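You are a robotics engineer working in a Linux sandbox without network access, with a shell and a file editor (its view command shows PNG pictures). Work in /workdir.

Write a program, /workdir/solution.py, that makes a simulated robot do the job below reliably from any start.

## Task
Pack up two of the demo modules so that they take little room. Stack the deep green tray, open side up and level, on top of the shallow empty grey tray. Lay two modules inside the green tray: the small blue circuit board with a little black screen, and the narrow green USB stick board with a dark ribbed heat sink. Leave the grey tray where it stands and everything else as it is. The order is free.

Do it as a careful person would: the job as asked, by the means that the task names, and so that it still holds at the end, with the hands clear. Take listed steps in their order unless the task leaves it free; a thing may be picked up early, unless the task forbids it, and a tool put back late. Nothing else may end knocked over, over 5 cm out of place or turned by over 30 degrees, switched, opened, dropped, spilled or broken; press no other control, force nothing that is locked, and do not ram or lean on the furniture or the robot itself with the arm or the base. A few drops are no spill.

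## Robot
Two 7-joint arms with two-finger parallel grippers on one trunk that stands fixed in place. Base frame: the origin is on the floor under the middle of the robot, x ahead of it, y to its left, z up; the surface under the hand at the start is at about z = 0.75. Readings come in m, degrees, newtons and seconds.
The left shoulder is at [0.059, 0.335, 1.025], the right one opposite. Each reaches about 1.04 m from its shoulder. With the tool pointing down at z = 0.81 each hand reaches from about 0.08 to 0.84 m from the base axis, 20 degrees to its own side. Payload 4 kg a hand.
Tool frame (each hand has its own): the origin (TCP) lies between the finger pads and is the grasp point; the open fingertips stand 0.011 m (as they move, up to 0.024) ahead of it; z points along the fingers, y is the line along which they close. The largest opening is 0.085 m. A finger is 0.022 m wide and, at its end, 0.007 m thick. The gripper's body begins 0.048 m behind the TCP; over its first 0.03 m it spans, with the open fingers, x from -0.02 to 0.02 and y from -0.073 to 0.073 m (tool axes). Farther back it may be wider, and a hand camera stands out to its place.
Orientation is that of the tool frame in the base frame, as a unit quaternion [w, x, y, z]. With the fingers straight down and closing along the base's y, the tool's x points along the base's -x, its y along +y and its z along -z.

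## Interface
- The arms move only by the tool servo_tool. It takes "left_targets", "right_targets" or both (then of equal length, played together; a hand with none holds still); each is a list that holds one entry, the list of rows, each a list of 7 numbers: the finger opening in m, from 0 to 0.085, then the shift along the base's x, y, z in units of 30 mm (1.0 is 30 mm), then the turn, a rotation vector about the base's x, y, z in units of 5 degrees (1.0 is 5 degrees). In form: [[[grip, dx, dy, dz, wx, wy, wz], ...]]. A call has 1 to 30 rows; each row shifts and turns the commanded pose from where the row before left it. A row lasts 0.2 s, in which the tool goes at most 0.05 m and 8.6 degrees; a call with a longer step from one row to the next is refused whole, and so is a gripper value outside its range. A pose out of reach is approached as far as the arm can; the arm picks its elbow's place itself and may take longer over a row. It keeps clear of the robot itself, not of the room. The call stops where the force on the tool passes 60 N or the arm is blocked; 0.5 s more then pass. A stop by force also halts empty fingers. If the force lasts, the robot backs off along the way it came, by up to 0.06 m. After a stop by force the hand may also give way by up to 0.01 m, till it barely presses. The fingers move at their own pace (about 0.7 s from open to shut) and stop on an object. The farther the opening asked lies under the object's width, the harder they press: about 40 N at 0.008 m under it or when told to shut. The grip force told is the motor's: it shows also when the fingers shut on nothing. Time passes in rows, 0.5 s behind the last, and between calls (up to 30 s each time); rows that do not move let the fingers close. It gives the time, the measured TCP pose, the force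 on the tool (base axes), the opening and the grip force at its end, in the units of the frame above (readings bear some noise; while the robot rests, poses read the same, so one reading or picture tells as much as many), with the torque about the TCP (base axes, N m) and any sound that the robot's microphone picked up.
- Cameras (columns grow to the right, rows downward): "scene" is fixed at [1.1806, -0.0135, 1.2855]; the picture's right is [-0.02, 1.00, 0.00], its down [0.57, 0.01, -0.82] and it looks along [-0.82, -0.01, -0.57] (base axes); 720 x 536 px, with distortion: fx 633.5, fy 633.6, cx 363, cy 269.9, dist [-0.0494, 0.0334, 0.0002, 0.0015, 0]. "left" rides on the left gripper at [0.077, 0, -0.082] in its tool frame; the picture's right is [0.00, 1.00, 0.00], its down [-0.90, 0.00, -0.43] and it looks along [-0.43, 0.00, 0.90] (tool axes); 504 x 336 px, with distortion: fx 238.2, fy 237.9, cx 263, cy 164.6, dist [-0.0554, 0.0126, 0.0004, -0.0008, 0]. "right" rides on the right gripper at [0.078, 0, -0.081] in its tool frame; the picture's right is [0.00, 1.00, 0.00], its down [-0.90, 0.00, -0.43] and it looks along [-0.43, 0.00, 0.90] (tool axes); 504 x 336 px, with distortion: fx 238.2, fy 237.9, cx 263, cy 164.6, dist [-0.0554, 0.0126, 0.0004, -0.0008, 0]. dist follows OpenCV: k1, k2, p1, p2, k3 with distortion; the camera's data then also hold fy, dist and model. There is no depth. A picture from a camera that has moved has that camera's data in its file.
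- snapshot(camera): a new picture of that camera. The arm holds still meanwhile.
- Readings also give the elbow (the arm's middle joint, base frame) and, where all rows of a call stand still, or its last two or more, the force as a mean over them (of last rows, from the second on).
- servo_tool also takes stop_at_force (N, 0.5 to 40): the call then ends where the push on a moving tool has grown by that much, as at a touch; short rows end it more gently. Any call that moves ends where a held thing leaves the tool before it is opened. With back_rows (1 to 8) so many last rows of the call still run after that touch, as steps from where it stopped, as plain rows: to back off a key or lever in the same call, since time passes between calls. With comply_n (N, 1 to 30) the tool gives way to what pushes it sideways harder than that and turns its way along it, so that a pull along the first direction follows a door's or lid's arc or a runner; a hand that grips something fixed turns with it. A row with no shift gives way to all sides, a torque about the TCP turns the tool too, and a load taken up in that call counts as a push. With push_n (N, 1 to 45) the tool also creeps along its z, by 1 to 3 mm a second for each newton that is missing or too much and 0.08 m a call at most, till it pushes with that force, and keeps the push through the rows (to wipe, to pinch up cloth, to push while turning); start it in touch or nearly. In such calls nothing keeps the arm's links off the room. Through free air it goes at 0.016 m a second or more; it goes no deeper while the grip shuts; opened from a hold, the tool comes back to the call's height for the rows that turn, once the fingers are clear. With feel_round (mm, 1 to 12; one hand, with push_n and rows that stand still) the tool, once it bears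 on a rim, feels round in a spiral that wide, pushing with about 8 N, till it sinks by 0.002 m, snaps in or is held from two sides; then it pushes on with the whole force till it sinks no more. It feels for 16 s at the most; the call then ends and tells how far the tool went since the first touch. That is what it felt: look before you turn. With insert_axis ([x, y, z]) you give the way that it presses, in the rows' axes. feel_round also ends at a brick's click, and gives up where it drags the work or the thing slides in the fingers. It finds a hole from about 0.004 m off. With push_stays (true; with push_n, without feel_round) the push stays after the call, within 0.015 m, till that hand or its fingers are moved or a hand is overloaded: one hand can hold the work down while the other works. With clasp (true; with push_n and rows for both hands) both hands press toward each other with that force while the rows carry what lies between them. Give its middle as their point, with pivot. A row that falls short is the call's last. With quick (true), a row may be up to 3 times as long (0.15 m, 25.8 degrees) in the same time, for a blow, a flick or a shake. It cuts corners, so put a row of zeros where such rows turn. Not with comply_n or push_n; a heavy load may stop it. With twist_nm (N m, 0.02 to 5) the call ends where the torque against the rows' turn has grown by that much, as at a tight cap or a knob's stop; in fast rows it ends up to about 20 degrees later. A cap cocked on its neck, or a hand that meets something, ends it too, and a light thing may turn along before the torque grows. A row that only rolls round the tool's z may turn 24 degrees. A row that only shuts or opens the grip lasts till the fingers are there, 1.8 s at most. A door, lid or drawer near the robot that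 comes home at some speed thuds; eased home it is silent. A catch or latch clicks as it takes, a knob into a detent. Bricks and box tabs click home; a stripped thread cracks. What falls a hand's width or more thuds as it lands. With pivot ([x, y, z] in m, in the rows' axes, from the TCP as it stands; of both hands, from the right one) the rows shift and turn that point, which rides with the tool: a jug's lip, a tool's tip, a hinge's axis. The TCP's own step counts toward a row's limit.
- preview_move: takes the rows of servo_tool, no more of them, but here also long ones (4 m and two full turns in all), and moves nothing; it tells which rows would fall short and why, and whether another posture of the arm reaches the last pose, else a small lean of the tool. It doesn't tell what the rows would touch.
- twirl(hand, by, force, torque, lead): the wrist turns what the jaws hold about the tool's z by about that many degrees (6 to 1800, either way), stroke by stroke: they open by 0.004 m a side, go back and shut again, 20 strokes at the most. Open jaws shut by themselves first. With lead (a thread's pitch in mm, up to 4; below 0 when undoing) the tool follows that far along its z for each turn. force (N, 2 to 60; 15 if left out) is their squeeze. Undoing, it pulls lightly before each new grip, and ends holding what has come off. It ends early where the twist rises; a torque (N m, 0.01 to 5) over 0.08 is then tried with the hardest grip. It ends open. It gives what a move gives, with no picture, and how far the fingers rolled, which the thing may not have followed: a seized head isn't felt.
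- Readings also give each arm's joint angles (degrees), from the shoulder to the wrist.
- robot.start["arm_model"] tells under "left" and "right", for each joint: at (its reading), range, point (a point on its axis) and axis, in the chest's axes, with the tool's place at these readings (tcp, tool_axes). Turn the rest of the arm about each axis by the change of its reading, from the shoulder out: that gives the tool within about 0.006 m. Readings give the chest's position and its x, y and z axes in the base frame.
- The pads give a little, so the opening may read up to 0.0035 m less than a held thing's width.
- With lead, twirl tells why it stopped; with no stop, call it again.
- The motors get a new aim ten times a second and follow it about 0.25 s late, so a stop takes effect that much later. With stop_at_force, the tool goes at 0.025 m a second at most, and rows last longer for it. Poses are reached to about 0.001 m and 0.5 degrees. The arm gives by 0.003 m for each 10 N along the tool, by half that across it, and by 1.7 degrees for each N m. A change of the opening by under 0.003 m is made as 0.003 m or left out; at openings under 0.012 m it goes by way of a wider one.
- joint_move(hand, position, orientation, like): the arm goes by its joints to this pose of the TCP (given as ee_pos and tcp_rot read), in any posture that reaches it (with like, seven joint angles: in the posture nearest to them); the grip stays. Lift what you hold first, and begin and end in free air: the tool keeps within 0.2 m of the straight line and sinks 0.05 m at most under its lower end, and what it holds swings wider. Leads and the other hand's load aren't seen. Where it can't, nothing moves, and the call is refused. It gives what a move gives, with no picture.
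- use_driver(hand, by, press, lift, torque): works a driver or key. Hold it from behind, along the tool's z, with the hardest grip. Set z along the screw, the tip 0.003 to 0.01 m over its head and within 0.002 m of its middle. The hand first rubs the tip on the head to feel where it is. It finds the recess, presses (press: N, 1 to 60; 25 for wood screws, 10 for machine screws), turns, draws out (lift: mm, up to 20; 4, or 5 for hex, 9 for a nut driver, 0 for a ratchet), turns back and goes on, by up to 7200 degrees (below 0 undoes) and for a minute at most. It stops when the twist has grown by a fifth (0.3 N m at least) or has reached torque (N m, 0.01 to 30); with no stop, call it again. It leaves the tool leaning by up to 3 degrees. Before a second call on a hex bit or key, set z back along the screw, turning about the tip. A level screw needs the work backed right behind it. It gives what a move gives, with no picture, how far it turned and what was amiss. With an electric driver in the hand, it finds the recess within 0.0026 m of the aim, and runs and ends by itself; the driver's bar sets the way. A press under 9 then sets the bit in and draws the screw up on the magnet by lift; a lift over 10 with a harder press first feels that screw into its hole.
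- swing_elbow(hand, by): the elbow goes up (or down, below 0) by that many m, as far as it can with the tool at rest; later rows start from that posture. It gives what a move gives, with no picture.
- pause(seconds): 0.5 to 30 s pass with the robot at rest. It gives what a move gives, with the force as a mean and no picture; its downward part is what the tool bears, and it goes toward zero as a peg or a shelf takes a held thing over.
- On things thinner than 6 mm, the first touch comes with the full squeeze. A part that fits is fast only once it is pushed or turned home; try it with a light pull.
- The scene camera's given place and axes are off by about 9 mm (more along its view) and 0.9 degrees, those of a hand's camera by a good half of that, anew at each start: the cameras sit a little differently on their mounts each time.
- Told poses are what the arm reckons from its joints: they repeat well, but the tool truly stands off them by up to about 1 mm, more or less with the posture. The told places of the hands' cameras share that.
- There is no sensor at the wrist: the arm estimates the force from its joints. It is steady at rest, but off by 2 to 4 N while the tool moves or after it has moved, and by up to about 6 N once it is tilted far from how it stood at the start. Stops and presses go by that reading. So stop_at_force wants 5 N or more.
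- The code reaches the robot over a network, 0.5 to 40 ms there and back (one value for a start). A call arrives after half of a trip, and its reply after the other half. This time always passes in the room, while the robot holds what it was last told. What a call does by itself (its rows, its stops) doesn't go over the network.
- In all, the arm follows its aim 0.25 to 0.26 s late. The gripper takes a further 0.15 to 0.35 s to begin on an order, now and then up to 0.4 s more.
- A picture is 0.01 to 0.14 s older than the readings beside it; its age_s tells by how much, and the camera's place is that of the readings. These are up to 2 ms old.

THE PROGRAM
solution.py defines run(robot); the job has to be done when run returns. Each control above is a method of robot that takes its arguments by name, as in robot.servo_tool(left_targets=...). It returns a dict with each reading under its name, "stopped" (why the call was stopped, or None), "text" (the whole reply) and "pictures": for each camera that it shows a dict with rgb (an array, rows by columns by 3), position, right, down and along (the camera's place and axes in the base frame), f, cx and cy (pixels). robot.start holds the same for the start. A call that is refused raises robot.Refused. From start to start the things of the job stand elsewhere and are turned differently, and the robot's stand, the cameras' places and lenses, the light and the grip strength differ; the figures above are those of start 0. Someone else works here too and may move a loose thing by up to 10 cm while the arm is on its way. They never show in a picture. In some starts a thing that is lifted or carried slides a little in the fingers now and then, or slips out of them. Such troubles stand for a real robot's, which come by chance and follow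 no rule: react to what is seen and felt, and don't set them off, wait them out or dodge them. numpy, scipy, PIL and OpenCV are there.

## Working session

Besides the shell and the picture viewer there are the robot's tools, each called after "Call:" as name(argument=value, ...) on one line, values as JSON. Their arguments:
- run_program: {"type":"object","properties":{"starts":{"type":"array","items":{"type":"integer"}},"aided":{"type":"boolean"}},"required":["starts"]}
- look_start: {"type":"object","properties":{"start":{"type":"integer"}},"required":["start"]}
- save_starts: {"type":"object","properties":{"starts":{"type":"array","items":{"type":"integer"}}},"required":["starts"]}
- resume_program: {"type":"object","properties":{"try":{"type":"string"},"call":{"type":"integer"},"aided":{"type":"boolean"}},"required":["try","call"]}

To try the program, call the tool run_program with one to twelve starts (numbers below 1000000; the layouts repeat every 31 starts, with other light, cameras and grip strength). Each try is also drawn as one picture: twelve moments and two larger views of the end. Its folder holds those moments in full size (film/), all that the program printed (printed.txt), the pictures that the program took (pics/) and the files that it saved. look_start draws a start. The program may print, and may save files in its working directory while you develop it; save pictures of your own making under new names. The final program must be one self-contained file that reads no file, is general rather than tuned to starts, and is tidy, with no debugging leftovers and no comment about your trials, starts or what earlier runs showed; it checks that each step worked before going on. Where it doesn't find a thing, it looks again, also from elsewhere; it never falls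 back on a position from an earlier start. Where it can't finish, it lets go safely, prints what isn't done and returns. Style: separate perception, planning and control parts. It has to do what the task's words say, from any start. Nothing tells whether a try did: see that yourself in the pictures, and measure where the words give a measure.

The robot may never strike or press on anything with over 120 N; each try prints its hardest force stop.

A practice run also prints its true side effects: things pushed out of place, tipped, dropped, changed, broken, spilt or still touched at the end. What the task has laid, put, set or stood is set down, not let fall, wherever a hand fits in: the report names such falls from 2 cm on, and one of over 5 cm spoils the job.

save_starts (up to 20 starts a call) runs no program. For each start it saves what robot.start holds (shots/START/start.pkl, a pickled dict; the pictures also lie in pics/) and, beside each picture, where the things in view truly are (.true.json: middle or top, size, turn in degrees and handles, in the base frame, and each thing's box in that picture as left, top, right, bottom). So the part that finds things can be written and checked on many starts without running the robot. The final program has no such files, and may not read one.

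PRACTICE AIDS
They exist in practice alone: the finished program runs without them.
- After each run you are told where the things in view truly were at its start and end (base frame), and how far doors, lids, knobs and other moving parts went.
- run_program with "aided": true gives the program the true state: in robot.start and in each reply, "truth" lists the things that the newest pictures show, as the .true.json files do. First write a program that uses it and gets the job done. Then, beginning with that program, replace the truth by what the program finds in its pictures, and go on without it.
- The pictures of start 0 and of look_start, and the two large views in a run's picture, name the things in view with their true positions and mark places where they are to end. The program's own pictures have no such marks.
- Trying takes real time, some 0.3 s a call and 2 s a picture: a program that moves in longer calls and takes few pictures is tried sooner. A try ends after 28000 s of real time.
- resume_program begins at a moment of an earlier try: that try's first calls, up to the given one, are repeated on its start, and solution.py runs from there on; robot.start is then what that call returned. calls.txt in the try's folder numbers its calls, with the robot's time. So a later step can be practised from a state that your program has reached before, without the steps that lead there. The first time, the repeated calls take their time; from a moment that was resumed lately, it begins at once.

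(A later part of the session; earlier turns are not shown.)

```bash
cd /workdir && cat src/a_base.py src/b_things.py src/c_percep.py
```

```text
"""Lay the blue board and the USB stick board in the green tray, then stack it on the grey tray.

The file has five parts: known geometry, perception, planning, control and the job itself.
Lengths are in metres, angles in degrees, and poses are 4 x 4 matrices in the base frame.
"""
import copy
import functools
import itertools
from dataclasses import dataclass, replace

import cv2
import numpy as np
from scipy import ndimage, optimize, spatial
from scipy.sparse import csgraph
from scipy.spatial.transform import Rotation

# ======================================================================================
# Geometry: frames, the hand and the things of the job
# ======================================================================================

TABLE = 0.750
UP = np.array([0.0, 0.0, 1.0])

WIDEST = 0.085
PAD_HALF = 0.011
CAMERA_AT = np.array([0.077, 0.0, -0.0815])
CAMERA_AXES = np.array([[0.0, 1.0, 0.0], [-0.9026, 0.0, -0.4305], [-0.4305, 0.0, 0.9026]])


def wrap(angle, period=360.0):
    return (angle + period / 2) % period - period / 2


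def bearing(vector):
    return np.degrees(np.arctan2(vector[1], vector[0]))


def flat(angle):
    """The level unit vector with this bearing."""
    return np.array([np.cos(np.radians(angle)), np.sin(np.radians(angle)), 0.0])


def turn(vector):
    """The matrix of a rotation vector."""
    return Rotation.from_rotvec(vector, degrees=True).as_matrix()


def frame(origin, axes=np.eye(3)):
    pose = np.eye(4)
    pose[:3, :3], pose[:3, 3] = axes, origin
    return pose


def carry(pose, points):
    """Points given in a pose's frame, expressed in the frame outside it."""
    return np.asarray(points) @ pose[:3, :3].T + pose[:3, 3]


def inverse(pose):
    return np.linalg.inv(pose)


def alignment(axes, direction):
    """The least turn that lays one of some axes along a direction."""
    ways = np.concatenate([axes, -axes])
    return Rotation.align_vectors([direction], [ways[np.argmax(ways @ direction)]])[0].as_rotvec(degrees=True)


def lean(pose):
    """The turn that would set a thing down flat on its nearest long face."""
    return alignment(pose[:3, 1:3].T, UP)


def corners(box):
    """The corners of a box (x0, x1, y0, y1, z0, z1)."""
    return np.array(list(itertools.product(box[0:2], box[2:4], box[4:6])))


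def fingertip(opening):
    """How far the fingertips stand ahead of the TCP; the fingers swing on an arc."""
    return np.sqrt(0.0575 ** 2 - (opening / 2 - 0.0057) ** 2) - 0.033


def finger_boxes(opening):
    """Boxes round the fingers and their links, in the tool frame."""
    y, z = opening / 2, fingertip(opening)
    one_side = [(-0.011, 0.011, y, y + 0.008, z - 0.010, z),
                (-0.011, 0.011, y, y + 0.013, z - 0.024, z - 0.010),
                (-0.013, 0.013, y, y + 0.018, z - 0.036, z - 0.024),
                (-0.019, 0.019, y, y + 0.018, z - 0.059, z - 0.036),
                (-0.014, 0.014, y, y + 0.025, z - 0.046, z - 0.036),
                (-0.014, 0.014, y, y + 0.032, z - 0.059, z - 0.046),
                (-0.020, 0.020, 0.0, max(0.062, y + 0.031), -0.095, min(-0.045, z - 0.059))]
    return one_side + [(a, b, -d, -c, e, f) for a, b, c, d, e, f in one_side]


def hand_boxes(opening):
    """Boxes round the whole hand: fingers, palm, wrist and camera."""
    return finger_boxes(opening) + [(-0.038, 0.038, -0.043, 0.043, -0.142, -0.075),
                                    (-0.046, 0.046, -0.046, 0.046, -0.330, -0.142),
                                    (0.030, 0.100, -0.045, 0.045, -0.130, -0.060)]

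@dataclass(frozen=True, eq=False)
class Thing:
    """A thing as coloured boxes. Its origin is the middle of its foot; x runs along its length.

    holds lists the places along x where the fingers may take it, the best one first.
    """
    name: str
    size: np.ndarray
    boxes: np.ndarray
    colours: np.ndarray
    is_tray: bool
    holds: tuple

    @property
    def hull(self):
        x, y, z = self.size
        return -x / 2, x / 2, -y / 2, y / 2, 0.0, z

    def middle(self, pose):
        return carry(pose, UP * self.size[2] / 2)

    def outline(self, pose):
        return carry(pose, corners(self.hull))

    def bottom(self, pose):
        return self.outline(pose)[:, 2].min()

    def standing(self, place, floor, axes):
        """The pose with these axes that has its middle over a place and its lowest corner on a floor."""
        pose = frame(np.zeros(3), axes)
        return frame([*(place[:2] - self.middle(pose)[:2]), floor - self.bottom(pose)], axes)

    def shift(self, pose, other):
        """How far its corners lie apart, at most, between two poses."""
        return np.linalg.norm(self.outline(pose) - self.outline(other), axis=1).max()


def build(name, size, parts, holds, is_tray=False):
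    """A Thing from parts: a box in mm and the colours, in full light, of its top, sides[ and underside]."""
    return Thing(name, np.array(size) / 1000, np.array([part[0] for part in parts], np.float32) / 1000,
                 np.array([(part[1], part[2], part[-1]) for part in parts], np.float32), is_tray, holds)


def build_tray(name, side, height, wall, floor, shades):
    """A square tray; the shades are those of its rim, outside, inside, floor edge and floor."""
    rim, outside, inside, edge, middle = shades
    half = side / 2
    parts = [((-half + 1, half - 1, -half + 1, half - 1, 0, floor), edge, outside)]
    for share, inset in ((0.4, 0.1), (0.75, 0.2), (1.0, 0.35)):
        shade, inner = np.add(edge, share * np.subtract(middle, edge)), half * (1 - inset)
        parts += [((-inner, inner, -inner, inner, 1, floor + inset), shade, shade)]
    for outer, inner, shade in ((half, half - wall / 2, outside), (half - wall / 2, half - wall, inside)):
        for low, high in ((-outer, -inner), (inner, outer)):
            parts += [((low, high, -outer, outer, 0, height), rim, shade),
                      ((-outer, outer, low, high, 0, height), rim, shade)]
    return build(name, (side, side, height), parts, (0.0, -0.02, 0.02), is_tray=True)


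def build_board():
    blue, olive, pale, black = (28, 58, 112), (108, 126, 54), (165, 175, 160), (6, 6, 6)
    white, steel, shadow = (200, 205, 210), (135, 132, 125), (16, 17, 15)
    parts = [((-32.5, 32.5, -14.3, 14.3, 12.4, 14), blue, pale, shadow),
             ((-32.5, 32.5, -14.3, 14.3, 1.5, 3), shadow, (85, 100, 48), olive),
             ((-26, 26, -10, 13, 3, 12.4), shadow, shadow),
             ((-35.5, -30, -4, 7, 3.5, 5), (70, 68, 70), (70, 68, 70)),
             ((-11.7, 14.2, -11.3, 11.3, 14, 15.4), black, black),
             ((-15.2, 15, -12.1, 12.1, 14, 15.3), steel, shadow),
             ((18.3, 27.1, -4.4, 4.4, 14, 16.5), (150, 140, 120), steel)]
    parts += [((-25.5, -20.1, y - 1.7, y + 1.7, 14, 15.7), (195, 188, 175), white) for y in (-6.5, 0, 6.5)]
    parts += [((x - half, x + half, -14.5, -9, 3, 5.8), steel, (90, 88, 80))
              for x, half in ((-20, 5.5), (9, 3.8), (21.5, 3.8))]
    for x, y in itertools.product((-28.6, 28.6), (-10.7, 10.7)):
        parts += [((x - 3, x + 3, y - 3, y + 3, 13.9, 14.1), white, white),
                  ((x - 0.9, x + 0.9, y - 0.9, y + 0.9, 13.9, 14.2), shadow, shadow),
                  ((x - 2, x + 2, y - 2, y + 2, 0, 12.4), steel, (90, 88, 80), (40, 40, 38))]
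    return build("blue board", (66, 29, 16), parts, (0.0, -0.009, 0.009, -0.018, 0.018))


def build_stick():
    green, light_green, chip = (32, 105, 70), (78, 126, 58), (58, 56, 54)
    metal, plug, groove = (190, 186, 178), (140, 128, 112), (78, 73, 68)
    parts = [((-43, 30, -12.7, 12.7, 3.5, 5.1), green, light_green),
             ((30, 43, -6, 6, 4, 7), plug, plug),
             ((-40, -12, -11, 11, 0, 3.5), metal, metal),
             ((12, 22, -5.5, 5.5, 0.5, 3.5), chip, chip),
             ((-5.5, 7.3, -7, 7, 4.6, 5.7), (180, 182, 155), metal),
             ((-42.8, -5.5, -12, 12, 5.1, 9), groove, metal)]
    parts += [((26.1, 28.9, y - 1.4, y + 1.4, 4.6, 5.5), (170, 175, 160), metal) for y in (-5.7, 5.7)]
    parts += [((-42.8, -5.5, y - 0.8, y + 0.8, 9, 17.5), (145, 140, 132), (130, 124, 116))
              for y in np.linspace(-11.4, 11.4, 6)]
    parts += [((-42.8, -5.5, y - 0.1, y + 0.1, 5.1, 17.5), plug, metal) for y in (-12.3, 12.3)]
    return build("USB stick board", (86, 26, 17), parts, (-0.019, -0.012, -0.028))


GREEN_WALL, GREEN_FLOOR = 0.003, 0.002
GREEN = build_tray("green tray", 150, 28, GREEN_WALL * 1000, GREEN_FLOOR * 1000,
                   [(42, 60, 46), (66, 92, 73), (33, 62, 42), (21, 44, 27), (41, 82, 49)])
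GREY = build_tray("grey tray", 104, 12, 2, 2,
                  [(120, 120, 120), (158, 156, 154), (128, 125, 125), (88, 87, 88), (130, 130, 132)])
BOARD, STICK = build_board(), build_stick()
MODULES = (BOARD, STICK)
THINGS = (GREY, GREEN, *MODULES)

# ======================================================================================
# Perception: pictures in, poses and heights out
# ======================================================================================

WOOD = np.array([208.0, 198.0, 176.0], np.float32)
TINT = np.array([[0.333, 0.333, 0.333], [-0.5, -0.3, 0.8], [-0.7, 1.4, -0.7]], np.float32).T
COARSE, FINE = (4, 4, 2.5, 1.5, 1), (2.5, 1.5, 1)
LIES = tuple(turn([roll, 0, 0]) for roll in (0, 180, 90, -90))


def features(rgb):
    """Log brightness, blueness and greenness: a change of exposure only shifts the first."""
    return np.log(np.maximum(rgb, 0) + np.float32(20)) @ TINT


def blur(image, sigma):
    return cv2.GaussianBlur(image, (0, 0), sigma, borderType=cv2.BORDER_REPLICATE)


def spread(image, known, sigma):
    """A smooth image that follows the known pixels and fills in the others."""
    weight = known.astype(np.float32)[..., None]
    both = np.concatenate([image * weight, weight], axis=2)
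    both = blur(both, sigma) + 0.01 * blur(both, 3 * sigma) + 1e-5 * both.mean(axis=(0, 1))
    return both[..., :-1] / np.maximum(both[..., -1:], 1e-12)


def sample(image, pixels):
    """The image's values at an array of (column, row) places; zero outside it."""
    grid = np.asarray(pixels, np.float32)
    values = cv2.remap(image, grid.reshape(-1, *grid.shape[-2:]), None, cv2.INTER_LINEAR)
    return values.reshape(grid.shape[:-1] + image.shape[2:])


def to_pixels(lens, local):
    return local[..., :2] / np.maximum(local[..., 2:], 0.01) * lens[[0, 1], [0, 1]] + lens[:2, 2]


def white_balance(rgb):
    """Channel gains that give the bright part of a picture the tint of the table's wood."""
    pixels = rgb.reshape(-1, 3).astype(np.float32)
    pixels = pixels[pixels.max(axis=1) < 253]
    level = pixels.mean(axis=1)
    gains = WOOD / np.median(pixels[level >= np.percentile(level, 85)], axis=0)
    return np.clip(gains / gains.mean(), 0.85, 1.15)


class View:
    """An undistorted picture, the pinhole camera that took it, and which pixels show the room."""

    def __init__(self, picture, gains, mount_error=np.eye(4), opening=None):
        self.lens = np.array([[picture["f"], 0, picture["cx"]],
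                              [0, picture.get("fy", picture["f"]), picture["cy"]], [0, 0, 1.0]])
        dist = np.array(picture.get("dist", np.zeros(5)), float)
        self.rgb = cv2.undistort(picture["rgb"], self.lens, dist).astype(np.float32) * np.float32(gains)
        self.open = cv2.undistort(np.ones(self.rgb.shape[:2], np.float32), self.lens, dist)
        axes = np.column_stack([picture[name] for name in ("right", "down", "along")])
        told = frame(picture["position"], Rotation.from_matrix(axes).as_matrix())
        self.pose = told @ mount_error
        self.tool = told @ inverse(frame(CAMERA_AT, CAMERA_AXES.T))
        if opening is not None:
            for box in finger_boxes(opening):
                self.hide(carry(self.tool, corners(box)))

    def hide(self, points):
        """Leave out the pixels that a convex body with these corners covers."""
        outline = cv2.convexHull(np.round(self.project(points)).astype(np.int32))
        cv2.fillConvexPoly(self.open, outline, 0)
        cv2.polylines(self.open, [outline], True, 0, 4)

    def without(self, bodies):
        view = copy.copy(self)
        view.open = self.open.copy()
        for points in bodies:
            view.hide(points)
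        return view

    def project(self, points):
        return to_pixels(self.lens, (np.asarray(points) - self.pose[:3, 3]) @ self.pose[:3, :3])

    def rays(self, pixels):
        plane = (pixels - self.lens[:2, 2]) / self.lens[[0, 1], [0, 1]]
        return np.concatenate([plane, np.ones_like(plane[..., :1])], axis=-1) @ self.pose[:3, :3].T

    def at_height(self, pixels, z):
        """Where the pixels' rays come down to a height."""
        rays = self.rays(pixels)
        return self.pose[:3, 3] + rays * ((z - self.pose[2, 3]) / np.minimum(rays[..., 2], -0.05))[..., None]


def find_mount_error(views):
    """How a hand camera sits off its told place, from where its wide open fingers show.

    The fingers keep their place in all pictures, so the brightest value of each pixel shows
    them against a light ground. Gives None while one of their edges lacks contrast.
    """
    brightest = np.max([view.rgb.mean(axis=2) for view in views], axis=0)
    y, z = WIDEST / 2, fingertip(WIDEST)
    edges = [((0.0103, y + 0.0015, z - 0.0007), (0.0103, y + 0.0055, z - 0.0007), (0, 0, 1)),
             ((-0.006, y, z), (0.007, y, z), (0, -1, 0)),
             ((-PAD_HALF, y, z - 0.006), (-PAD_HALF, y, z - 0.033), (0, -1, 0))]
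    points = np.concatenate([np.linspace(start, end, 12) for start, end, _ in edges])
    outward = np.repeat([out for _, _, out in edges], 12, axis=0)
    points, outward = (np.concatenate([one, one * [1, -1, 1]]) @ CAMERA_AXES.T
                       for one in (points - CAMERA_AT, outward))

    def contrast(errors, span):
        """For errors (shift in mm, roll), how much lighter it is just outside each edge than inside."""
        errors = np.atleast_2d(errors)
        rolls = turn(errors[:, 3:] * UP)
        outside, inside = (sample(brightest, to_pixels(views[0].lens, (
            points + side * span * outward - errors[:, None, :3] / 1000) @ rolls)) for side in (1, -1))
        return ((outside - inside) / (outside + inside + 20)).reshape(len(errors), 6, -1).mean(axis=2)

    grid = np.array(list(itertools.product(range(-14, 15, 2), range(-14, 15, 2), range(-22, 23, 2), [0.0])))
    error = grid[np.argmax(contrast(grid, 0.002).sum(axis=1))]
    for span in (0.0015, 0.0006):
        error = optimize.minimize(lambda trial: -contrast(trial, span).sum(), error, method="Nelder-Mead",
                                  options={"initial_simplex": error + 0.7 * np.eye(5, 4)}).x
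    if np.any(contrast(error, 0.002) < [0.12, 0.45, 0.35] * 2):
        return None
    return frame(error[:3] / 1000, turn(error[3] * UP))


def cast(thing, pose, origins, rays):
    """For rays toward a thing at a pose: whether they hit it, how far along, and the colour there."""
    origins, rays = carry(inverse(pose), origins).astype(np.float32), rays @ pose[:3, :3]
    slope = (1 / np.where(np.abs(rays) < 1e-9, 1e-9, rays)).astype(np.float32)
    enter, leave = [], []
    for axis in range(3):
        low, high = ((thing.boxes[:, 2 * axis + end] - origins[..., axis, None]) * slope[..., axis, None]
                     for end in (0, 1))
        enter.append(np.minimum(low, high))
        leave.append(np.maximum(low, high))
    first = np.maximum.reduce(enter)
    first[(first >= np.minimum.reduce(leave)) | (first < 0)] = np.inf
    box = first.argmin(axis=-1)[..., None]
    depth = np.take_along_axis(first, box, -1)[..., 0]
    axis = np.argmax([np.take_along_axis(one, box, -1)[..., 0] for one in enter], axis=0)
    outward = -np.sign(np.take_along_axis(rays, axis[..., None], -1)[..., 0])
    light = 0.45 + 0.55 * np.maximum(outward * pose[2, axis], 0)
    face = np.where(axis == 2, np.where(outward > 0, 0, 2), 1)
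    return np.isfinite(depth), depth, thing.colours[box[..., 0], face] * light[..., None]


class Patch:
    """A thing drawn at a pose over its surroundings in one view, to be compared with that view."""

    def __init__(self, view, thing, pose, sigma):
        self.view, self.usable = view, False
        hull = view.project(thing.outline(pose))
        low, high = np.maximum(hull.min(axis=0), 0), np.minimum(hull.max(axis=0), view.open.shape[::-1])
        if np.any(high - low < 4):
            return
        self.step = step = max(0.4, np.linalg.norm(high - low) / (130 if thing.is_tray else 85))
        self.origin = low - (3 * sigma + 6) * step
        pixels = np.dstack(np.meshgrid(*(np.arange(a, b, step) for a, b in zip(self.origin, high + low - self.origin))))
        jitter = np.random.default_rng(0).uniform(-step / 2, step / 2, pixels.shape)
        eye = view.pose[:3, 3]
        hit, depth, colour = cast(thing, pose, eye, view.rays(pixels + jitter))
        shown = sample(view.open, pixels) > 0.99
        if (hit & shown).sum() < 60:
            return
        gap, nearest = ndimage.distance_transform_edt(~hit, return_indices=True)
        crop = np.mean([sample(view.rgb, pixels + np.array(shift) * step)
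                        for shift in itertools.product((-0.25, 0.25), repeat=2)], axis=0)
        self.image = spread(crop, shown, sigma)
        ground = spread(crop, shown & (gap > sigma + 1.5), sigma + 1.5)
        layers = blur(np.dstack([colour * hit[..., None], hit]).astype(np.float32), 0.8 / step)
        layers = spread(layers, shown, sigma)
        drawn, cover = layers[..., :3], layers[..., 3:]
        core = hit & shown & (cover[..., 0] >= min(0.9, np.median(cover[hit & shown])))
        gain = np.median((self.image - (1 - cover) * ground)[core].sum(axis=1) / drawn[core].sum(axis=1))
        used = shown & (gap < 2 * np.hypot(sigma, 0.8 / step) + 1)
        self.points = carry(inverse(pose), eye + view.rays(pixels) * depth[tuple(nearest)][..., None])[used]
        self.expected = features(np.clip(gain, 0.4, 2.2) * drawn + (1 - cover) * ground)[used]
        self.ground, self.core = features(ground)[used], core[used]
        whole = cv2.contourArea(cv2.convexHull(hull.astype(np.float32)))
        self.share = (hit & shown).sum() * step ** 2 / max(whole, 1)
        self.usable = True

    def seen(self, pose):
        """What the view shows at the drawn points, were the thing at this pose."""
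        places = (self.view.project(carry(pose, self.points)) - self.origin) / self.step
        return features(sample(self.image, np.clip(places, 0, np.array(self.image.shape[1::-1]) - 1)))

    def quality(self, pose):
        """The mean of how much of what stands out the drawing explains, and how alike its inside is."""
        seen = self.seen(pose)
        left, whole = (np.sum((seen - other) ** 2) for other in (self.expected, self.ground))
        a, b = (values[self.core] - [values[self.core, 0].mean(), 0, 0] for values in (seen, self.expected))
        explained = 1 - left / max(whole, 1e-6)
        return (explained + 2 * np.sum(a * b) / max(np.sum(a * a) + np.sum(b * b), 1e-6)) / 2


def nudge(thing, pose, change):
    """The pose shifted (mm) and turned (degrees) about the thing's middle, in base axes."""
    middle = thing.middle(pose)
    return frame(middle + change[:3] / 1000, turn(change[3:])) @ frame(-middle) @ pose


@dataclass
class Sighting:
    """A pose, how well it matches (1 at best), and how much of the thing was in view."""
    pose: np.ndarray
    quality: float = 0.0
    share: float = 0.0

    @property
    def sure(self):
        return self.quality > 0.72 and self.share > 0.35


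def fit(views, thing, pose, sigmas=COARSE):
    """Slide and turn a pose at its height, from coarse to fine, until the drawn thing matches the views best."""
    steps = np.eye(6)[[0, 1, 5]] * 0.5
    for sigma in (*sigmas, None):
        patches = [patch for patch in (Patch(view, thing, pose, sigma or 1) for view in views) if patch.usable]
        if not patches:
            return Sighting(pose)
        if sigma is None:
            break
        expected = np.concatenate([patch.expected for patch in patches])

        def misfit(trial):
            return np.concatenate([patch.seen(trial) for patch in patches]) - expected

        for _ in range(5):
            residual = misfit(pose)
            size = np.linalg.norm(residual, axis=1, keepdims=True)
            weight = 1 / np.sqrt(1 + (size / max(2.5 * np.median(size), 0.25)) ** 2)
            slopes = np.stack([((misfit(nudge(thing, pose, step)) - residual) * weight).ravel() for step in steps])
            normal = slopes @ slopes.T
            change = -np.linalg.solve(normal + (1e-3 * np.trace(normal) / len(steps) + 1e-9) * np.eye(len(steps)),
                                      slopes @ (residual * weight).ravel()) @ steps
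            pose = nudge(thing, pose, np.clip(change, -3 * sigma, 3 * sigma))
            if np.abs(change).max() < 0.05 * sigma:
                break
    shares = [patch.share for patch in patches]
    return Sighting(pose, np.average([patch.quality(pose) for patch in patches], weights=shares), max(shares))


def propose(view, thing, floor, lie=np.eye(3), count=4):
    """Likely poses of a thing that rests on a level floor, by matching its top view to the picture's."""
    cell = thing.size[0] / 26
    heights = (corners(thing.hull) @ lie.T)[:, 2]
    z = floor + 0.65 * np.ptp(heights)
    rows, columns = view.open.shape
    reach = view.at_height(np.array([[0, 0], [columns, 0], [0, rows], [columns, rows]], float), z)
    low, high = np.maximum(reach.min(axis=0)[:2], [0.1, -1.1]), np.minimum(reach.max(axis=0)[:2], [1.15, 1.1])
    if np.any(high - low < 4 * cell):
        return []
    x, y = np.meshgrid(*(np.arange(a, b, cell) for a, b in zip(low, high)))
    pixels = view.project(np.dstack([x, y, np.full_like(x, z)]))
    span = np.linalg.norm(view.pose[:3, 3] - [*(low + high) / 2, z])
    shown = sample(view.open, pixels) > 0.99
    top = features(sample(blur(view.rgb, max(0.3, 0.3 * cell * view.lens[0, 0] / span)), pixels))
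    top = np.where(shown[..., None], top, spread(top, shown, 2) * np.float32([1, 0, 0]))
    power = np.sum(top ** 2, axis=2)

    side = (np.arange(3 * 45) - 67) * cell / 3
    above = np.dstack([*np.meshgrid(side, side), np.ones((len(side),) * 2)])
    best, best_yaw = np.zeros_like(power), np.zeros_like(power)
    hit, _, colour = cast(thing, thing.standing(np.zeros(2), 0, lie), above, np.broadcast_to(-UP, above.shape))
    sheet = np.dstack([np.where(hit[..., None], colour, WOOD if thing.is_tray else colour[hit].mean(axis=0)), hit])
    for yaw in range(0, 90 if thing.is_tray else 360, 10):
        turned = cv2.warpAffine(sheet.astype(np.float32), cv2.getRotationMatrix2D((67, 67), -yaw, 1),
                                hit.shape, borderMode=cv2.BORDER_REPLICATE)
        small = blur(cv2.resize(turned, (45, 45), interpolation=cv2.INTER_AREA), 0.6)
        mask = (small[..., 3] > 0.5).astype(np.float32)
        mask = cv2.dilate(mask, np.ones((7, 7))) if thing.is_tray else mask
        model = features(small[..., :3])
        usual = np.average(model[..., 0], weights=mask)
        model[..., 0] -= usual
        model *= mask[..., None]
        match = sum(cv2.filter2D(top[..., k], -1, model[..., k], borderType=cv2.BORDER_CONSTANT) for k in range(3))
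        energy, level = (cv2.filter2D(image, -1, mask, borderType=cv2.BORDER_CONSTANT)
                         for image in (power, top[..., 0]))
        off_level = np.maximum(np.abs(level / mask.sum() - usual) - 0.35, 0)
        score = 2 * match / (energy - level ** 2 / mask.sum() + np.sum(model ** 2) + 4 * mask.sum() * off_level ** 2)
        best_yaw[score > best] = yaw
        best = np.maximum(best, score)
    peaks = np.argwhere((best == ndimage.maximum_filter(best, 9)) & (best > 0.2))
    return [thing.standing(np.array([x[peak], y[peak]]), floor, turn(UP * best_yaw[peak]) @ lie)
            for peak in sorted(map(tuple, peaks), key=lambda peak: -best[peak])[:count]]


def detect(view, thing, floor=TABLE, lies=LIES[:1]):
    """What looks like the thing in one view, the best match first."""
    sightings = [fit([view], thing, pose) for lie in lies for pose in propose(view, thing, floor, lie)]
    return sorted((one for one in sightings if one.quality > 0.45 and one.share > 0.25), key=lambda one: -one.quality)
```

```bash
cd /workdir && cat src/d_stereo.py src/e_plan.py
```

```text
def raised_points(views, middle, radius=0.22, cell=0.0016):
    """Points of edges and patterns that stand above the table round a place, from several views.

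    Each ray from the middle of the cameras gets the height at which the views' edges agree best.
    """
    side = np.arange(-radius, radius, cell)
    ground = np.dstack([*np.meshgrid(middle[0] + side, middle[1] + side), np.full((len(side),) * 2, TABLE)])
    rays = np.mean([view.pose[:3, 3] for view in views], axis=0) - ground
    rays /= rays[..., 2:]
    heights = np.arange(-0.016, 0.09, 0.002)
    images = []
    for view in views:
        level, shown = features(view.rgb)[..., :1], view.open > 0.99
        images.append(np.dstack([spread(level, shown, 0.9) - spread(level, shown, 2.5),
                                 cv2.erode(view.open, np.ones((7, 7)))]))
    agreement, strength = [], []
    for height in heights:
        taken = np.array([sample(image, view.project(ground + height * rays)) for view, image in zip(views, images)])
        shown = (taken[..., 1] > 0.99).astype(np.float32)
        count = shown.sum(axis=0)
        slopes = np.array(np.gradient(taken[..., 0], axis=(1, 2))) * shown * (count >= 4) / np.maximum(count, 1)
        energy = np.sum(slopes ** 2, axis=(0, 1)) * count
        shared = (np.sum(slopes.sum(axis=1) ** 2, axis=0) * count - energy) / np.maximum(count - 1, 1)
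        agreement.append(blur(shared, 1.5) / (blur(energy, 1.5) + 0.00005))
        strength.append(shared)
    best = np.argmax(agreement, axis=0)
    rival = np.max(np.where(np.abs(heights[:, None, None] - heights[best]) > 0.011, agreement, 0), axis=0)
    agreement, strength = (np.take_along_axis(np.array(one), best[None], 0)[0] for one in (agreement, strength))
    sure = (agreement > np.maximum(0.55, rival + 0.2)) & (strength > 0.3 * ndimage.maximum_filter(strength, 5))
    points = (ground + heights[best][..., None] * rays)[sure]
    low = points[points[:, 2] < TABLE + 0.006, 2]
    points[:, 2] += TABLE + 0.001 - np.median(low) if len(low) > 100 else 0.0
    points = points[points[:, 2] > TABLE + 0.006]
    return points[spatial.KDTree(points).query_ball_point(points, 0.006, return_length=True) >= 5]


def fit_relief(thing, pose, points, eye):
    """The pose with the height and lean that bring a thing's upper faces to the raised points."""
    rays = points[:, None] + 0.002 * np.array([np.zeros(3), *map(flat, range(0, 360, 90))]) - eye
    hit, depth, _ = cast(thing, pose, eye, rays)
    tops = np.where(hit, eye[2] + rays[..., 2] * depth, 0).max(axis=1)
    middle = thing.middle(pose)
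    used = tops > (middle[2] if thing.is_tray else 0)
    if used.sum() < 30:
        return pose
    terms = np.column_stack([np.ones(used.sum()), (points[used] - middle)[:, :2] / 0.03])
    rise, *slopes = optimize.least_squares(
        lambda plane: np.append(terms @ plane - 1000 * (points[:, 2] - tops)[used], plane[1:]),
        np.zeros(3), loss="soft_l1").x
    along_x, along_y = np.degrees(np.arctan(np.divide(slopes, 30)))
    return nudge(thing, pose, np.array([*(rise * (eye - middle) / (eye - middle)[2]), along_y, -along_x, 0]))


def measure(views, thing, pose, points, floors_at):
    """The full pose of a thing; floors_at gives the heights that it may rest on at a place."""
    eye = np.mean([view.pose[:3, 3] for view in views], axis=0)
    sighting = fit(views, thing, pose)
    for _ in range(4):
        pose = fit_relief(thing, sighting.pose, points, eye)
        if thing.shift(pose, sighting.pose) < 0.003:
            break
        sighting = fit(views, thing, pose, FINE)
    middle, tipping = thing.middle(pose), lean(pose)
    for floor in floors_at(thing, middle):
        resting = thing.standing(middle, floor, turn(tipping) @ pose[:3, :3])
        if abs(thing.middle(resting) - middle)[2] < 0.006 and np.linalg.norm(tipping) < (3.5 if thing.is_tray else 9):
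            return fit(views, thing, resting, FINE)
    return sighting


def follow_slide(thing, before, held, after):
    """A held thing's pose in the tool frame, from its pose held in one view and how it has moved by a later one.

    Between flat pads it can only slide along them and turn about the line on which they close.
    """
    old, new = (np.clip(128 + 120 * (level - blur(level, 5)), 0, 255).astype(np.uint8)
                for level in (features(view.rgb)[..., 0] for view in (before, after)))
    pose, eye = before.tool @ held, before.pose[:3, 3]
    on_thing = before.open > before.without([thing.outline(pose)]).open + 0.99
    marks = cv2.goodFeaturesToTrack(old, 80, 0.03, 6, mask=cv2.erode(on_thing.astype(np.uint8), np.ones((15, 15))))
    if marks is None:
        return held
    moved = cv2.calcOpticalFlowPyrLK(old, new, marks, None, winSize=(19, 19))[0]
    back = cv2.calcOpticalFlowPyrLK(new, old, moved, None, winSize=(19, 19))[0]
    rays = before.rays(marks[:, 0])
    hit, depth, _ = cast(thing, pose, eye, rays)
    good = hit & (np.linalg.norm(back - marks, axis=2)[:, 0] < 1)
    points = carry(inverse(before.tool), eye + rays[good] * depth[good, None])

    def slide(amounts):
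        return frame([amounts[0] / 1000, 0, amounts[1] / 1000], turn([0, amounts[2], 0]))

    def misfit(amounts):
        return np.append(before.project(carry(before.tool @ slide(amounts), points)) - moved[good, 0], 0.1 * amounts)

    best = optimize.least_squares(misfit, np.zeros(3), loss="soft_l1", f_scale=0.5)
    agreeing = np.linalg.norm(best.fun[:-3].reshape(-1, 2), axis=1) < 2.5
    return slide(best.x) @ held if agreeing.sum() >= max(6, 0.6 * len(points)) else held


def lumps(points, around, count=4):
    """The middles and bearings of the groups of points that are small enough for a module, nearest first."""
    if len(points) == 0:
        return []
    tree = spatial.KDTree(points[:, :2])
    labels = csgraph.connected_components(tree.sparse_distance_matrix(tree, 0.008), directed=False)[1]
    found = []
    for group in (points[labels == label, :2] for label in np.unique(labels)):
        if len(group) >= 15:
            axes = np.linalg.eigh(np.cov(group.T))[1]
            spans = group @ axes
            if np.all(np.ptp(spans, axis=0) < [0.05, 0.11]):
                found.append((axes @ (spans.min(axis=0) + spans.max(axis=0)) / 2, bearing(axes[:, 1])))
    return sorted(found, key=lambda lump: np.linalg.norm(lump[0] - around[:2]))[:count]


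def detect_tumbled(view, module, points, around, floors_at):
    """What looks like a module, lying any way up, where something stands above the table."""
    sightings = []
    for (middle, yaw), lie, flip, slide in itertools.product(lumps(points, around), LIES, (0, 180), (0, -0.02, 0.02)):
        place = np.array([*middle, TABLE]) + slide * flat(yaw)
        pose = module.standing(place, floors_at(module, place)[0], turn(UP * (yaw + flip)) @ lie)
        sightings.append(fit([view], module, pose, (4, 4, 2)))
    return sorted(sightings, key=lambda one: -one.quality)


def brightest_ground(view, around):
    """The middle of the widest bright stretch of table that a view shows near a point."""
    side = np.arange(-0.3, 0.3, 0.01)
    grid = np.dstack([*np.meshgrid(around[0] + side, around[1] + side), np.full((len(side),) * 2, TABLE)])
    light = sample(view.rgb.mean(axis=2) * view.open, view.project(grid))
    return grid.reshape(-1, 3)[np.argmax(ndimage.gaussian_filter(light, 6, mode="constant"))]


class Camera:
    """One camera, with what has been learnt about its colours and its mount."""

    def __init__(self, first_picture):
        self.gains = white_balance(first_picture["rgb"])
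        self.mount_error = np.eye(4)
        self.calibrated = False

    def view(self, picture, opening=None):
        return View(picture, self.gains, self.mount_error, opening)

    def calibrate(self, views):
        error = find_mount_error(views)
        if error is not None:
            self.mount_error, self.calibrated = error, True


# ======================================================================================
# Planning: where the hand goes to look, to grip, to carry and to set down
# ======================================================================================

WRIST = 0.3095
SHORTEST, LONGEST = 0.290, 0.720
SWIVEL = 100
TILTS = range(-25, 51, 5)
HOVER = 0.065
ROOM = 0.009
LANE = 0.026


@dataclass(frozen=True, eq=False)
class Stance:
    """A pose of the hand in which the fingers close along a level line.

    The heading is the side that the camera is on; the fingers tilt that way from straight down.
    """
    position: np.ndarray
    heading: float
    tilt: float

    @property
    def axes(self):
        (cos_h, cos_t), (sin_h, sin_t) = (wave(np.radians([self.heading, self.tilt])) for wave in (np.cos, np.sin))
        return np.array([[cos_t * cos_h, sin_h, sin_t * cos_h],
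                         [cos_t * sin_h, -cos_h, sin_t * sin_h],
                         [sin_t, 0.0, -cos_t]])

    @property
    def pose(self):
        return frame(self.position, self.axes)

    def moved(self, shift):
        return replace(self, position=self.position + shift)

    def at_height(self, z):
        return self.moved(UP * (z - self.position[2]))

    def following(self, before, after):
        """The stance that goes along with a thing which has slid from one pose to another."""
        change = after @ inverse(before)
        return Stance(carry(change, self.position), self.heading + bearing(change[:3, 0]), self.tilt)


def stance_of(position, axes):
    return Stance(np.asarray(position, float), bearing(axes[:, 1]) + 90,
                  np.degrees(np.arctan2(axes[2, 0], -axes[2, 2])))


@dataclass(frozen=True, eq=False)
class Reach:
    """Which stances one arm can take, judged by how far its wrist is from its shoulder."""
    side: str
    shoulder: np.ndarray

    def outward(self, point):
        return bearing(point - self.shoulder)

    def swivel(self, stance):
        return wrap(stance.heading - self.outward(stance.position))

    def to_wrist(self, stance):
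        return stance.position - WRIST * stance.axes[:, 2] - self.shoulder

    def allows(self, stance):
        """Whether the arm reaches a stance and also the place from which it comes down to it."""
        wrist, swivel = self.to_wrist(stance), self.swivel(stance)
        return abs(swivel) <= SWIVEL and stance.tilt * np.cos(np.radians(swivel)) > -15 and all(
            SHORTEST < np.linalg.norm(wrist + UP * lift) < LONGEST for lift in (0, HOVER))

    def awkwardness(self, stance):
        """A cost for being turned, tilted or across the robot's middle."""
        across = max(0.0, -stance.position[1] * np.sign(self.shoulder[1]))
        return (self.swivel(stance) / 90) ** 2 + abs(stance.tilt) / 30 + across / 0.15

    def drawn_in(self, stance):
        wrist = self.to_wrist(stance)
        excess = np.hypot(*wrist[:2]) - np.sqrt((LONGEST + 0.005) ** 2 - wrist[2] ** 2)
        return stance.moved(-max(excess, 0) * flat(bearing(wrist)))

    def between(self, start, goal, step, swivel=None):
        """Stances along the line to a goal, turning the way round that keeps the wrist untwisted."""
        first = self.outward(start.position) + (self.swivel(start) if swivel is None else swivel)
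        change = np.array([self.outward(goal.position) + self.swivel(goal) - first, goal.tilt - start.tilt])
        way = goal.position - start.position
        count = int(max(np.linalg.norm(way) / step, np.linalg.norm(change) / min(7.5, 300 * step))) + 1
        return [self.drawn_in(Stance(start.position + share * way, *([first, start.tilt] + share * change)))
                for share in np.arange(1, count + 1) / count]

    def rest(self):
        return Stance(self.shoulder + [0.36, 0.08 * np.sign(self.shoulder[1]), 0.02], 0.0, 10.0)

    def watching(self, point, height=0.24, sight=CAMERA_AXES[2], swivel=0.0):
        """A stance that has the camera this high over a point, and the point on a line of sight."""
        for tilt in range(20, 63, 3):
            stance = Stance(point, self.outward(point) + swivel, tilt)
            ray = stance.axes @ sight
            stance = stance.moved(ray / ray[2] * height - stance.axes @ CAMERA_AT)
            if np.linalg.norm(self.to_wrist(stance)) < LONGEST - 0.02:
                break
        return stance


def survey_ring(stance):
    """Stances round a first one that give views for telling heights."""
    ahead, left = flat(stance.heading), flat(stance.heading + 90)
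    return [stance.moved(a * ahead + b * left)
            for a, b in ((0.015, 0.03), (-0.035, 0.045), (-0.07, 0.0), (-0.035, -0.045), (0.015, -0.03))]


def pillars(tops, cell=0.004):
    """Points that fill the room from each of these points down to the table."""
    heights = np.arange(0, tops[:, 2].max(initial=TABLE) - TABLE, cell)
    points = (tops[:, None] - heights[:, None] * UP).reshape(-1, 3)
    points = points[points[:, 2] > TABLE]
    return points[np.unique(np.round(points / cell), axis=0, return_index=True)[1]]


def body_points(thing, pose):
    """Points that fill a module, or the walls of a tray."""
    grid = np.array(list(itertools.product(*(np.linspace(low, high, int((high - low) / 0.004) + 2)
                                             for low, high in np.reshape(thing.hull, (3, 2))))))
    if thing.is_tray:
        grid = grid[np.abs(grid[:, :2]).max(axis=1) > thing.size[0] / 2 - 0.0045]
    return carry(pose, grid)


def depth_outside(points, pose, boxes):
    """For each point, how far it is from the nearest of some boxes; below zero inside one."""
    local, boxes = carry(inverse(pose), points)[:, None], np.asarray(boxes)
    beyond = np.maximum(boxes[:, 0::2] - local, local - boxes[:, 1::2])
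    return (np.linalg.norm(np.maximum(beyond, 0), axis=2) + np.minimum(beyond.max(axis=2), 0)).min(axis=1)


def gap(points, pose, boxes):
    """The least distance between points and boxes, counted up to 0.02."""
    bounds = np.asarray(boxes).reshape(-1, 3, 2)
    local = carry(inverse(pose), points)
    near = np.all((local > bounds.min(axis=(0, 2)) - 0.02) & (local < bounds.max(axis=(0, 2)) + 0.02), axis=1)
    return depth_outside(points[near], pose, boxes).min(initial=0.02)


def crowding(distance, wanted=ROOM):
    """A cost for having less room than wanted."""
    return (max(0.0, wanted - distance) / 0.003) ** 2 if distance > 0.0005 else np.inf


def cheapest(options, surcharge):
    """The least sum of an option's cost and its surcharge, and that option (None if none will do)."""
    least, best = np.inf, None
    for cost, option in sorted(options, key=lambda pair: pair[0]):
        if cost >= least:
            break
        total = cost + surcharge(option)
        if total < least:
            least, best = total, option
    return least, best


@dataclass(frozen=True, eq=False)
class Grip:
    """A way to take a thing: its width between the pads, and how wide they open to get round it."""
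    reach: Reach
    stance: Stance
    width: float
    opening: float

    def squared(self, pose):
        """The thing's pose once the closing fingers have turned it square between them."""
        twist = turn(alignment(pose[:3, :3].T, self.stance.axes[:, 1]))
        return frame(self.stance.position, twist) @ frame(-self.stance.position) @ pose

    def resembles(self, other):
        a, b = self.stance, other.stance
        return (self.reach is other.reach and np.linalg.norm(a.position - b.position) < 0.012
                and abs(wrap(a.heading - b.heading)) < 12 and abs(a.tilt - b.tilt) < 12)


@functools.lru_cache(maxsize=None)
def bite(tilt, width):
    """How far ahead of the TCP the pads' lowest centimetre lies, and how far below it they end."""
    pad = np.array(list(itertools.product(np.linspace(-PAD_HALF, PAD_HALF, 12), [0.0],
                                          fingertip(width) - np.linspace(0, 0.03, 16))))
    pad = pad @ Stance(np.zeros(3), 0.0, tilt).axes.T
    return pad[pad[:, 2] < pad[:, 2].min() + 0.010, 0].mean(), -pad[:, 2].min()


def turns_to_right(thing, pose):
    """How many quarter turns from screen up the board comes to lie if let go at a pose. Nothing else needs any."""
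    return int(np.searchsorted([55, 108], np.degrees(np.arccos(np.clip(pose[2, 2], -1, 1))))) if thing is BOARD else 0


def pinches(reaches, point, lowest, heading, width, least_tilt=0):
    """The reachable stances that close on a point with the fingertips at a height, by arm and tilt."""
    for tilt in TILTS[TILTS.index(least_tilt):]:
        ahead, below = bite(tilt, width)
        stance = Stance(point - ahead * flat(heading), heading, tilt).at_height(lowest + below)
        yield from ((reach, stance) for reach in reaches if reach.allows(stance))


def module_grips(reaches, module, pose):
    """Grips across a module's width, askew if need be, or from end to end; each with a cost."""
    half_height = np.ptp(corners(module.hull) @ (turn(lean(pose)) @ pose[:3, :3])[2]) / 2
    least_tilt = TILTS[0] if turns_to_right(module, pose) else 0
    for quarter in range(4):
        square = bearing(pose[:3, 0]) + 90 * quarter
        width = np.ptp(module.outline(pose) @ flat(square + 90))
        if width > WIDEST - 0.014:
            continue
        if quarter % 2:
            along, holds = flat(square), (0.0, -0.007, 0.007)
            ways = itertools.product(holds, range(-10, 11, 5), [0.007], [0.014, 0.02])
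        else:
            along, holds = pose[:3, 0], module.holds
            ways = itertools.product(holds, range(-30, 31, 5), [0.003, 0.006], [0.011, 0.018])
        for hold, skew, rise, play in ways:
            point = module.middle(pose) + hold * along
            slant = np.radians(abs(skew))
            opening = min(WIDEST, width / np.cos(slant) + 2 * PAD_HALF * np.tan(slant) + play)
            cost = ((skew / 14) ** 2 + abs(hold - holds[0]) / 0.012 + rise / 0.004
                    + 2.0 * (quarter % 2) + 1.0 * (play < 0.015))
            lowest = point[2] - half_height + rise
            for reach, stance in pinches(reaches, point, lowest, square + skew, width, least_tilt):
                yield cost + reach.awkwardness(stance), Grip(reach, stance, width, opening)


def tray_grips(reaches, tray, pose):
    """Pinches of a tray's wall; each with a cost."""
    for quarter, hold in itertools.product(range(4), tray.holds):
        wall = pose @ frame(np.zeros(3), turn(UP * 90 * quarter))
        point = carry(wall, [hold, (tray.size[1] - GREEN_WALL) / 2, tray.size[2] / 2])
        for heading in bearing(wall[:3, 0]) + np.array([0, 180]):
            for reach, stance in pinches(reaches, point, point[2] - 0.007, heading, GREEN_WALL):
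                cost = abs(hold) / 0.01 + stance.tilt / 30 + reach.awkwardness(stance)
                yield cost, Grip(reach, stance, GREEN_WALL, 0.025)


def spots_in_tray(pose, module):
    """Places for a module in the green tray as (cost, middle, bearing); those that leave most room are cheapest."""
    end = 0.053 - module.size[0] / 2
    for yaw, along, across in itertools.product(range(0, 360, 45), end * np.array([-1.5, -1, 0, 1, 1.5]),
                                                LANE * np.array([-1.3, -1, -0.7, 0, 0.7, 1, 1.3])):
        cost = abs(abs(along) - end) / 0.015 + abs(abs(across) - LANE) / 0.012 + 3.0 * (yaw % 90 != 0)
        middle = carry(pose, along * flat(yaw) + across * flat(yaw + 90) + UP * GREEN_FLOOR)
        yield cost, middle, bearing(pose[:3, 0]) + yaw


def spots_on_tray(pose):
    """Places for the green tray on the grey one as (cost, middle, bearing); square on is cheapest."""
    for yaw in range(0, 360, 15):
        yield 3.0 * (yaw % 90 != 0), carry(pose, UP * GREY.size[2]), bearing(pose[:3, 0]) + yaw


def release_opening(width):
    return min(WIDEST, max(width + 0.011, 0.022))


def landing_tilts(start, thing, held):
    """Tilts of the hand for setting a thing down; held is its pose in the tool frame.

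    It is laid on its nearest face if the hand can tilt so far, and a tipped board that is held
    from end to end may be rolled toward screen up.
    """
    upright = turn(-lean(start.pose @ held)) @ UP @ start.axes
    tilts = [start.tilt, np.clip(np.degrees(np.arctan2(upright[0], -upright[2])), TILTS[0], TILTS[-1])]
    if abs(held[1, 0]) > 0.9 and turns_to_right(thing, start.pose @ held):
        tilts += TILTS[::5]
    return np.unique(np.round(tilts))


def plan_landing(reach, start, thing, held, width, spots, obstacles):
    """The cost and the stance for setting a held thing down; if it must be taken again, amid the spots."""
    amid = np.mean([middle for _, middle, _ in spots], axis=0)
    options = []
    for tilt in landing_tilts(start, thing, held):
        tilted = Stance(np.zeros(3), 0.0, tilt).pose @ held
        turns, askew = turns_to_right(thing, tilted), np.linalg.norm(lean(tilted)) / 12
        for cost, middle, yaw in spots:
            stance = Stance(np.zeros(3), yaw - bearing(tilted[:3, 0]), tilt)
            pose = stance.pose @ held
            stance = stance.moved(thing.standing(middle, middle[2], pose[:3, :3])[:3, 3] - pose[:3, 3])
            if reach.allows(stance):
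                cost = 40 * turns + np.linalg.norm(middle - amid) / 0.005 if turns else cost
                effort = abs(wrap(stance.heading - start.heading)) / 90
                effort += np.linalg.norm(stance.position - start.position) / 0.15
                options.append((cost + askew + effort + reach.awkwardness(stance), stance))
    hand = hand_boxes(release_opening(width))
    return cheapest(options, lambda stance: crowding(gap(obstacles, stance.pose, hand))
                    + crowding(gap(obstacles, stance.pose @ held, [thing.hull])))


def plan_grip(reaches, thing, pose, obstacles, spots, obstacles_at_spots, failed):
    """The best grip that also lets the thing be set down on one of the spots, or None."""
    own = body_points(thing, pose)
    landings = {}

    def surcharge(grip):
        tool, tip = grip.stance.pose, fingertip(grip.width)
        sweep = (-PAD_HALF, PAD_HALF, -grip.opening / 2, grip.opening / 2, tip - 0.024, tip)
        cost = 6.0 * sum(grip.resembles(other) for other in failed)
        cost += crowding(gap(obstacles, tool, hand_boxes(grip.opening) + [sweep]))
        if cost < np.inf:
            cost += crowding(gap(own, tool, hand_boxes(grip.opening)), 0.005)
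        if cost == np.inf:
            return cost
        squared = grip.squared(pose)
        if not thing.is_tray and thing.shift(squared, pose) > 0.002:
            cost += min(crowding(gap(obstacles, squared, [thing.hull]), 0.004), 6.0)
        held = inverse(tool) @ squared
        key = grip.reach, *np.round(held[:3].ravel() / 0.03)
        if key not in landings:
            landings[key] = plan_landing(grip.reach, grip.stance, thing, held, grip.width, spots,
                                         obstacles_at_spots)[0]
        return cost + max(0.0, landings[key] - 4) / 2

    grips = tray_grips if thing.is_tray else module_grips
    return cheapest(grips(reaches, thing, pose), surcharge)[1]


def plan_route(reach, start, goal, thing, held, width, obstacles):
    """Stances that carry a held thing from over start to over goal, as low as is clear of everything."""
    hand = hand_boxes(width)
    room = 2 * ROOM if thing.is_tray else ROOM

    def lifted(stance, level):
        return stance.moved(UP * (level - thing.bottom(stance.pose @ held)))

    def clear(stance):
        return (gap(obstacles, stance.pose @ held, [thing.hull]) > room
                and gap(obstacles, stance.pose, hand) > ROOM / 2)

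    detours = [None] + [start.moved(length * flat(angle)) for length in (0.06, 0.14) for angle in range(0, 360, 45)]
    detours[1:] = sorted((via for via in detours[1:] if reach.allows(via)),
                         key=lambda via: np.linalg.norm(via.position - goal.position))
    lowest = thing.bottom(goal.pose @ held) + room
    for level, via in itertools.product(lowest + np.arange(0.002, 0.08, 0.003), detours):
        stops = [lifted(stance, level) for stance in (start, via, goal) if stance is not None]
        if all(clear(stance) for a, b in zip(stops, stops[1:]) for stance in reach.between(a, b, 0.01)):
            return stops
    return None
```

```bash
cd /workdir && cat src/f_control.py
```

```text
# ======================================================================================
# Control: moving one arm and its fingers
# ======================================================================================

FAST, CAREFUL, GENTLE = 0.035, 0.018, 0.004
TOUCH = 7.0
FELL_SHORT = "the arm fell short"


class Setback(Exception):
    """A step didn't work out; the job looks again and goes on from what it finds."""


class Arm:
    """One arm with its hand camera. It keeps track of the pose that it was last told to hold."""

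    def __init__(self, robot, side):
        self.robot, self.side, self.reading = robot, side, robot.start
        model = robot.start["arm_model"][side]
        self.reach = Reach(side, np.add(model["point"][1], robot.start["chest position"]))
        self.roll_sense = np.sign(np.dot(model["axis"][6], UP))
        self.camera = Camera(robot.start["pictures"][side])
        self.aim, self.opening_asked, self.resting = self.measured(), WIDEST, False
        self.easy_posture = None

    def measured(self):
        w, x, y, z = self.reading[f"{self.side}_tcp_rot"]
        return frame(self.reading[f"{self.side}_ee_pos"], Rotation.from_quat([x, y, z, w]).as_matrix())

    @property
    def stance(self):
        return stance_of(self.aim[:3, 3], self.aim[:3, :3])

    @property
    def opening(self):
        return self.reading[f"{self.side}_opening"]

    def play(self, poses, **guard):
        """Run through poses, one a row. Gives the reason if the arm stopped or fell short, else None."""
        self.resting = False
        for first in range(0, len(poses), 30):
            rows, before = [], self.aim
            for pose in poses[first:first + 30]:
                spin = Rotation.from_matrix(pose[:3, :3] @ before[:3, :3].T).as_rotvec(degrees=True)
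                rows.append([self.opening_asked, *((pose - before)[:3, 3] / 0.03).tolist(), *(spin / 5).tolist()])
                before = pose
            self.reading = self.robot.servo_tool(**{f"{self.side}_targets": [rows]}, **guard)
            self.aim = before
            reason = self.reading["stopped"]
            if not reason and np.linalg.norm((self.measured() - self.aim)[:3, 3]) > 0.006:
                reason = FELL_SHORT
            if reason:
                self.aim = self.measured()
                return reason
        return None

    def move(self, *stops, step=FAST):
        """Go through stances in free air."""
        path, start = [], self.stance
        roll = self.roll_sense * self.reading[f"{self.side}_joint angles"][6]
        swivel = roll + wrap(self.reach.swivel(start) - roll)
        for stop in stops:
            path += self.reach.between(start, stop, step, swivel)
            path.append(path[-1])
            start, swivel = stop, None
        reason = self.play([stance.pose for stance in path])
        if reason:
            raise Setback(reason)

    def lower(self, stance):
        """Go down to a stance, stopping at a touch. Gives how much too high the hand ended."""
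        path = self.reach.between(self.stance, stance, GENTLE)
        self.play([one.pose for one in path], stop_at_force=TOUCH)
        return self.measured()[2, 3] - stance.position[2]

    def set_fingers(self, opening):
        self.opening_asked = float(opening)
        self.play([self.aim])
        self.play([self.aim])

    def rise(self):
        """Lift the hand straight up until it is clear of all that lies on the table."""
        if self.aim[2, 3] < TABLE + 0.11:
            self.move(self.stance.at_height(TABLE + 0.11), step=CAREFUL)

    def travel(self, stance):
        """Go somewhere with an empty, wide open hand, crossing the table at the greater of the two heights."""
        self.rise()
        self.opening_asked = WIDEST
        low, high = sorted((self.stance, stance), key=lambda one: one.position[2])
        corner = [low.at_height(high.position[2])] if high.position[2] > low.position[2] + 0.06 else []
        try:
            self.move(*corner, stance)
        except Setback as setback:
            if str(setback) != FELL_SHORT or self.easy_posture is None:
                raise
            self.unwind()
            self.move(stance)
        if self.opening < WIDEST - 0.001:
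            self.set_fingers(WIDEST)

    def unwind(self):
        """Get out of a posture that has a joint at its end, by way of the resting place."""
        self.play([self.stance.moved(UP * 0.02 * count).pose for count in range(1, 5)])
        rest = self.reach.rest()
        x, y, z, w = Rotation.from_matrix(rest.axes).as_quat().tolist()
        try:
            self.reading = self.robot.joint_move(hand=self.side, position=rest.position.tolist(),
                                                 orientation=[w, x, y, z], like=self.easy_posture)
        except self.robot.Refused as refusal:
            raise Setback(str(refusal)) from refusal
        self.aim = self.measured()

    def rest(self):
        if not self.resting:
            self.travel(self.reach.rest())
            self.resting = True
            self.easy_posture = self.easy_posture or list(self.reading[f"{self.side}_joint angles"])

    def look(self):
        return self.camera.view(self.robot.snapshot(camera=self.side)["pictures"][self.side], self.opening)
```

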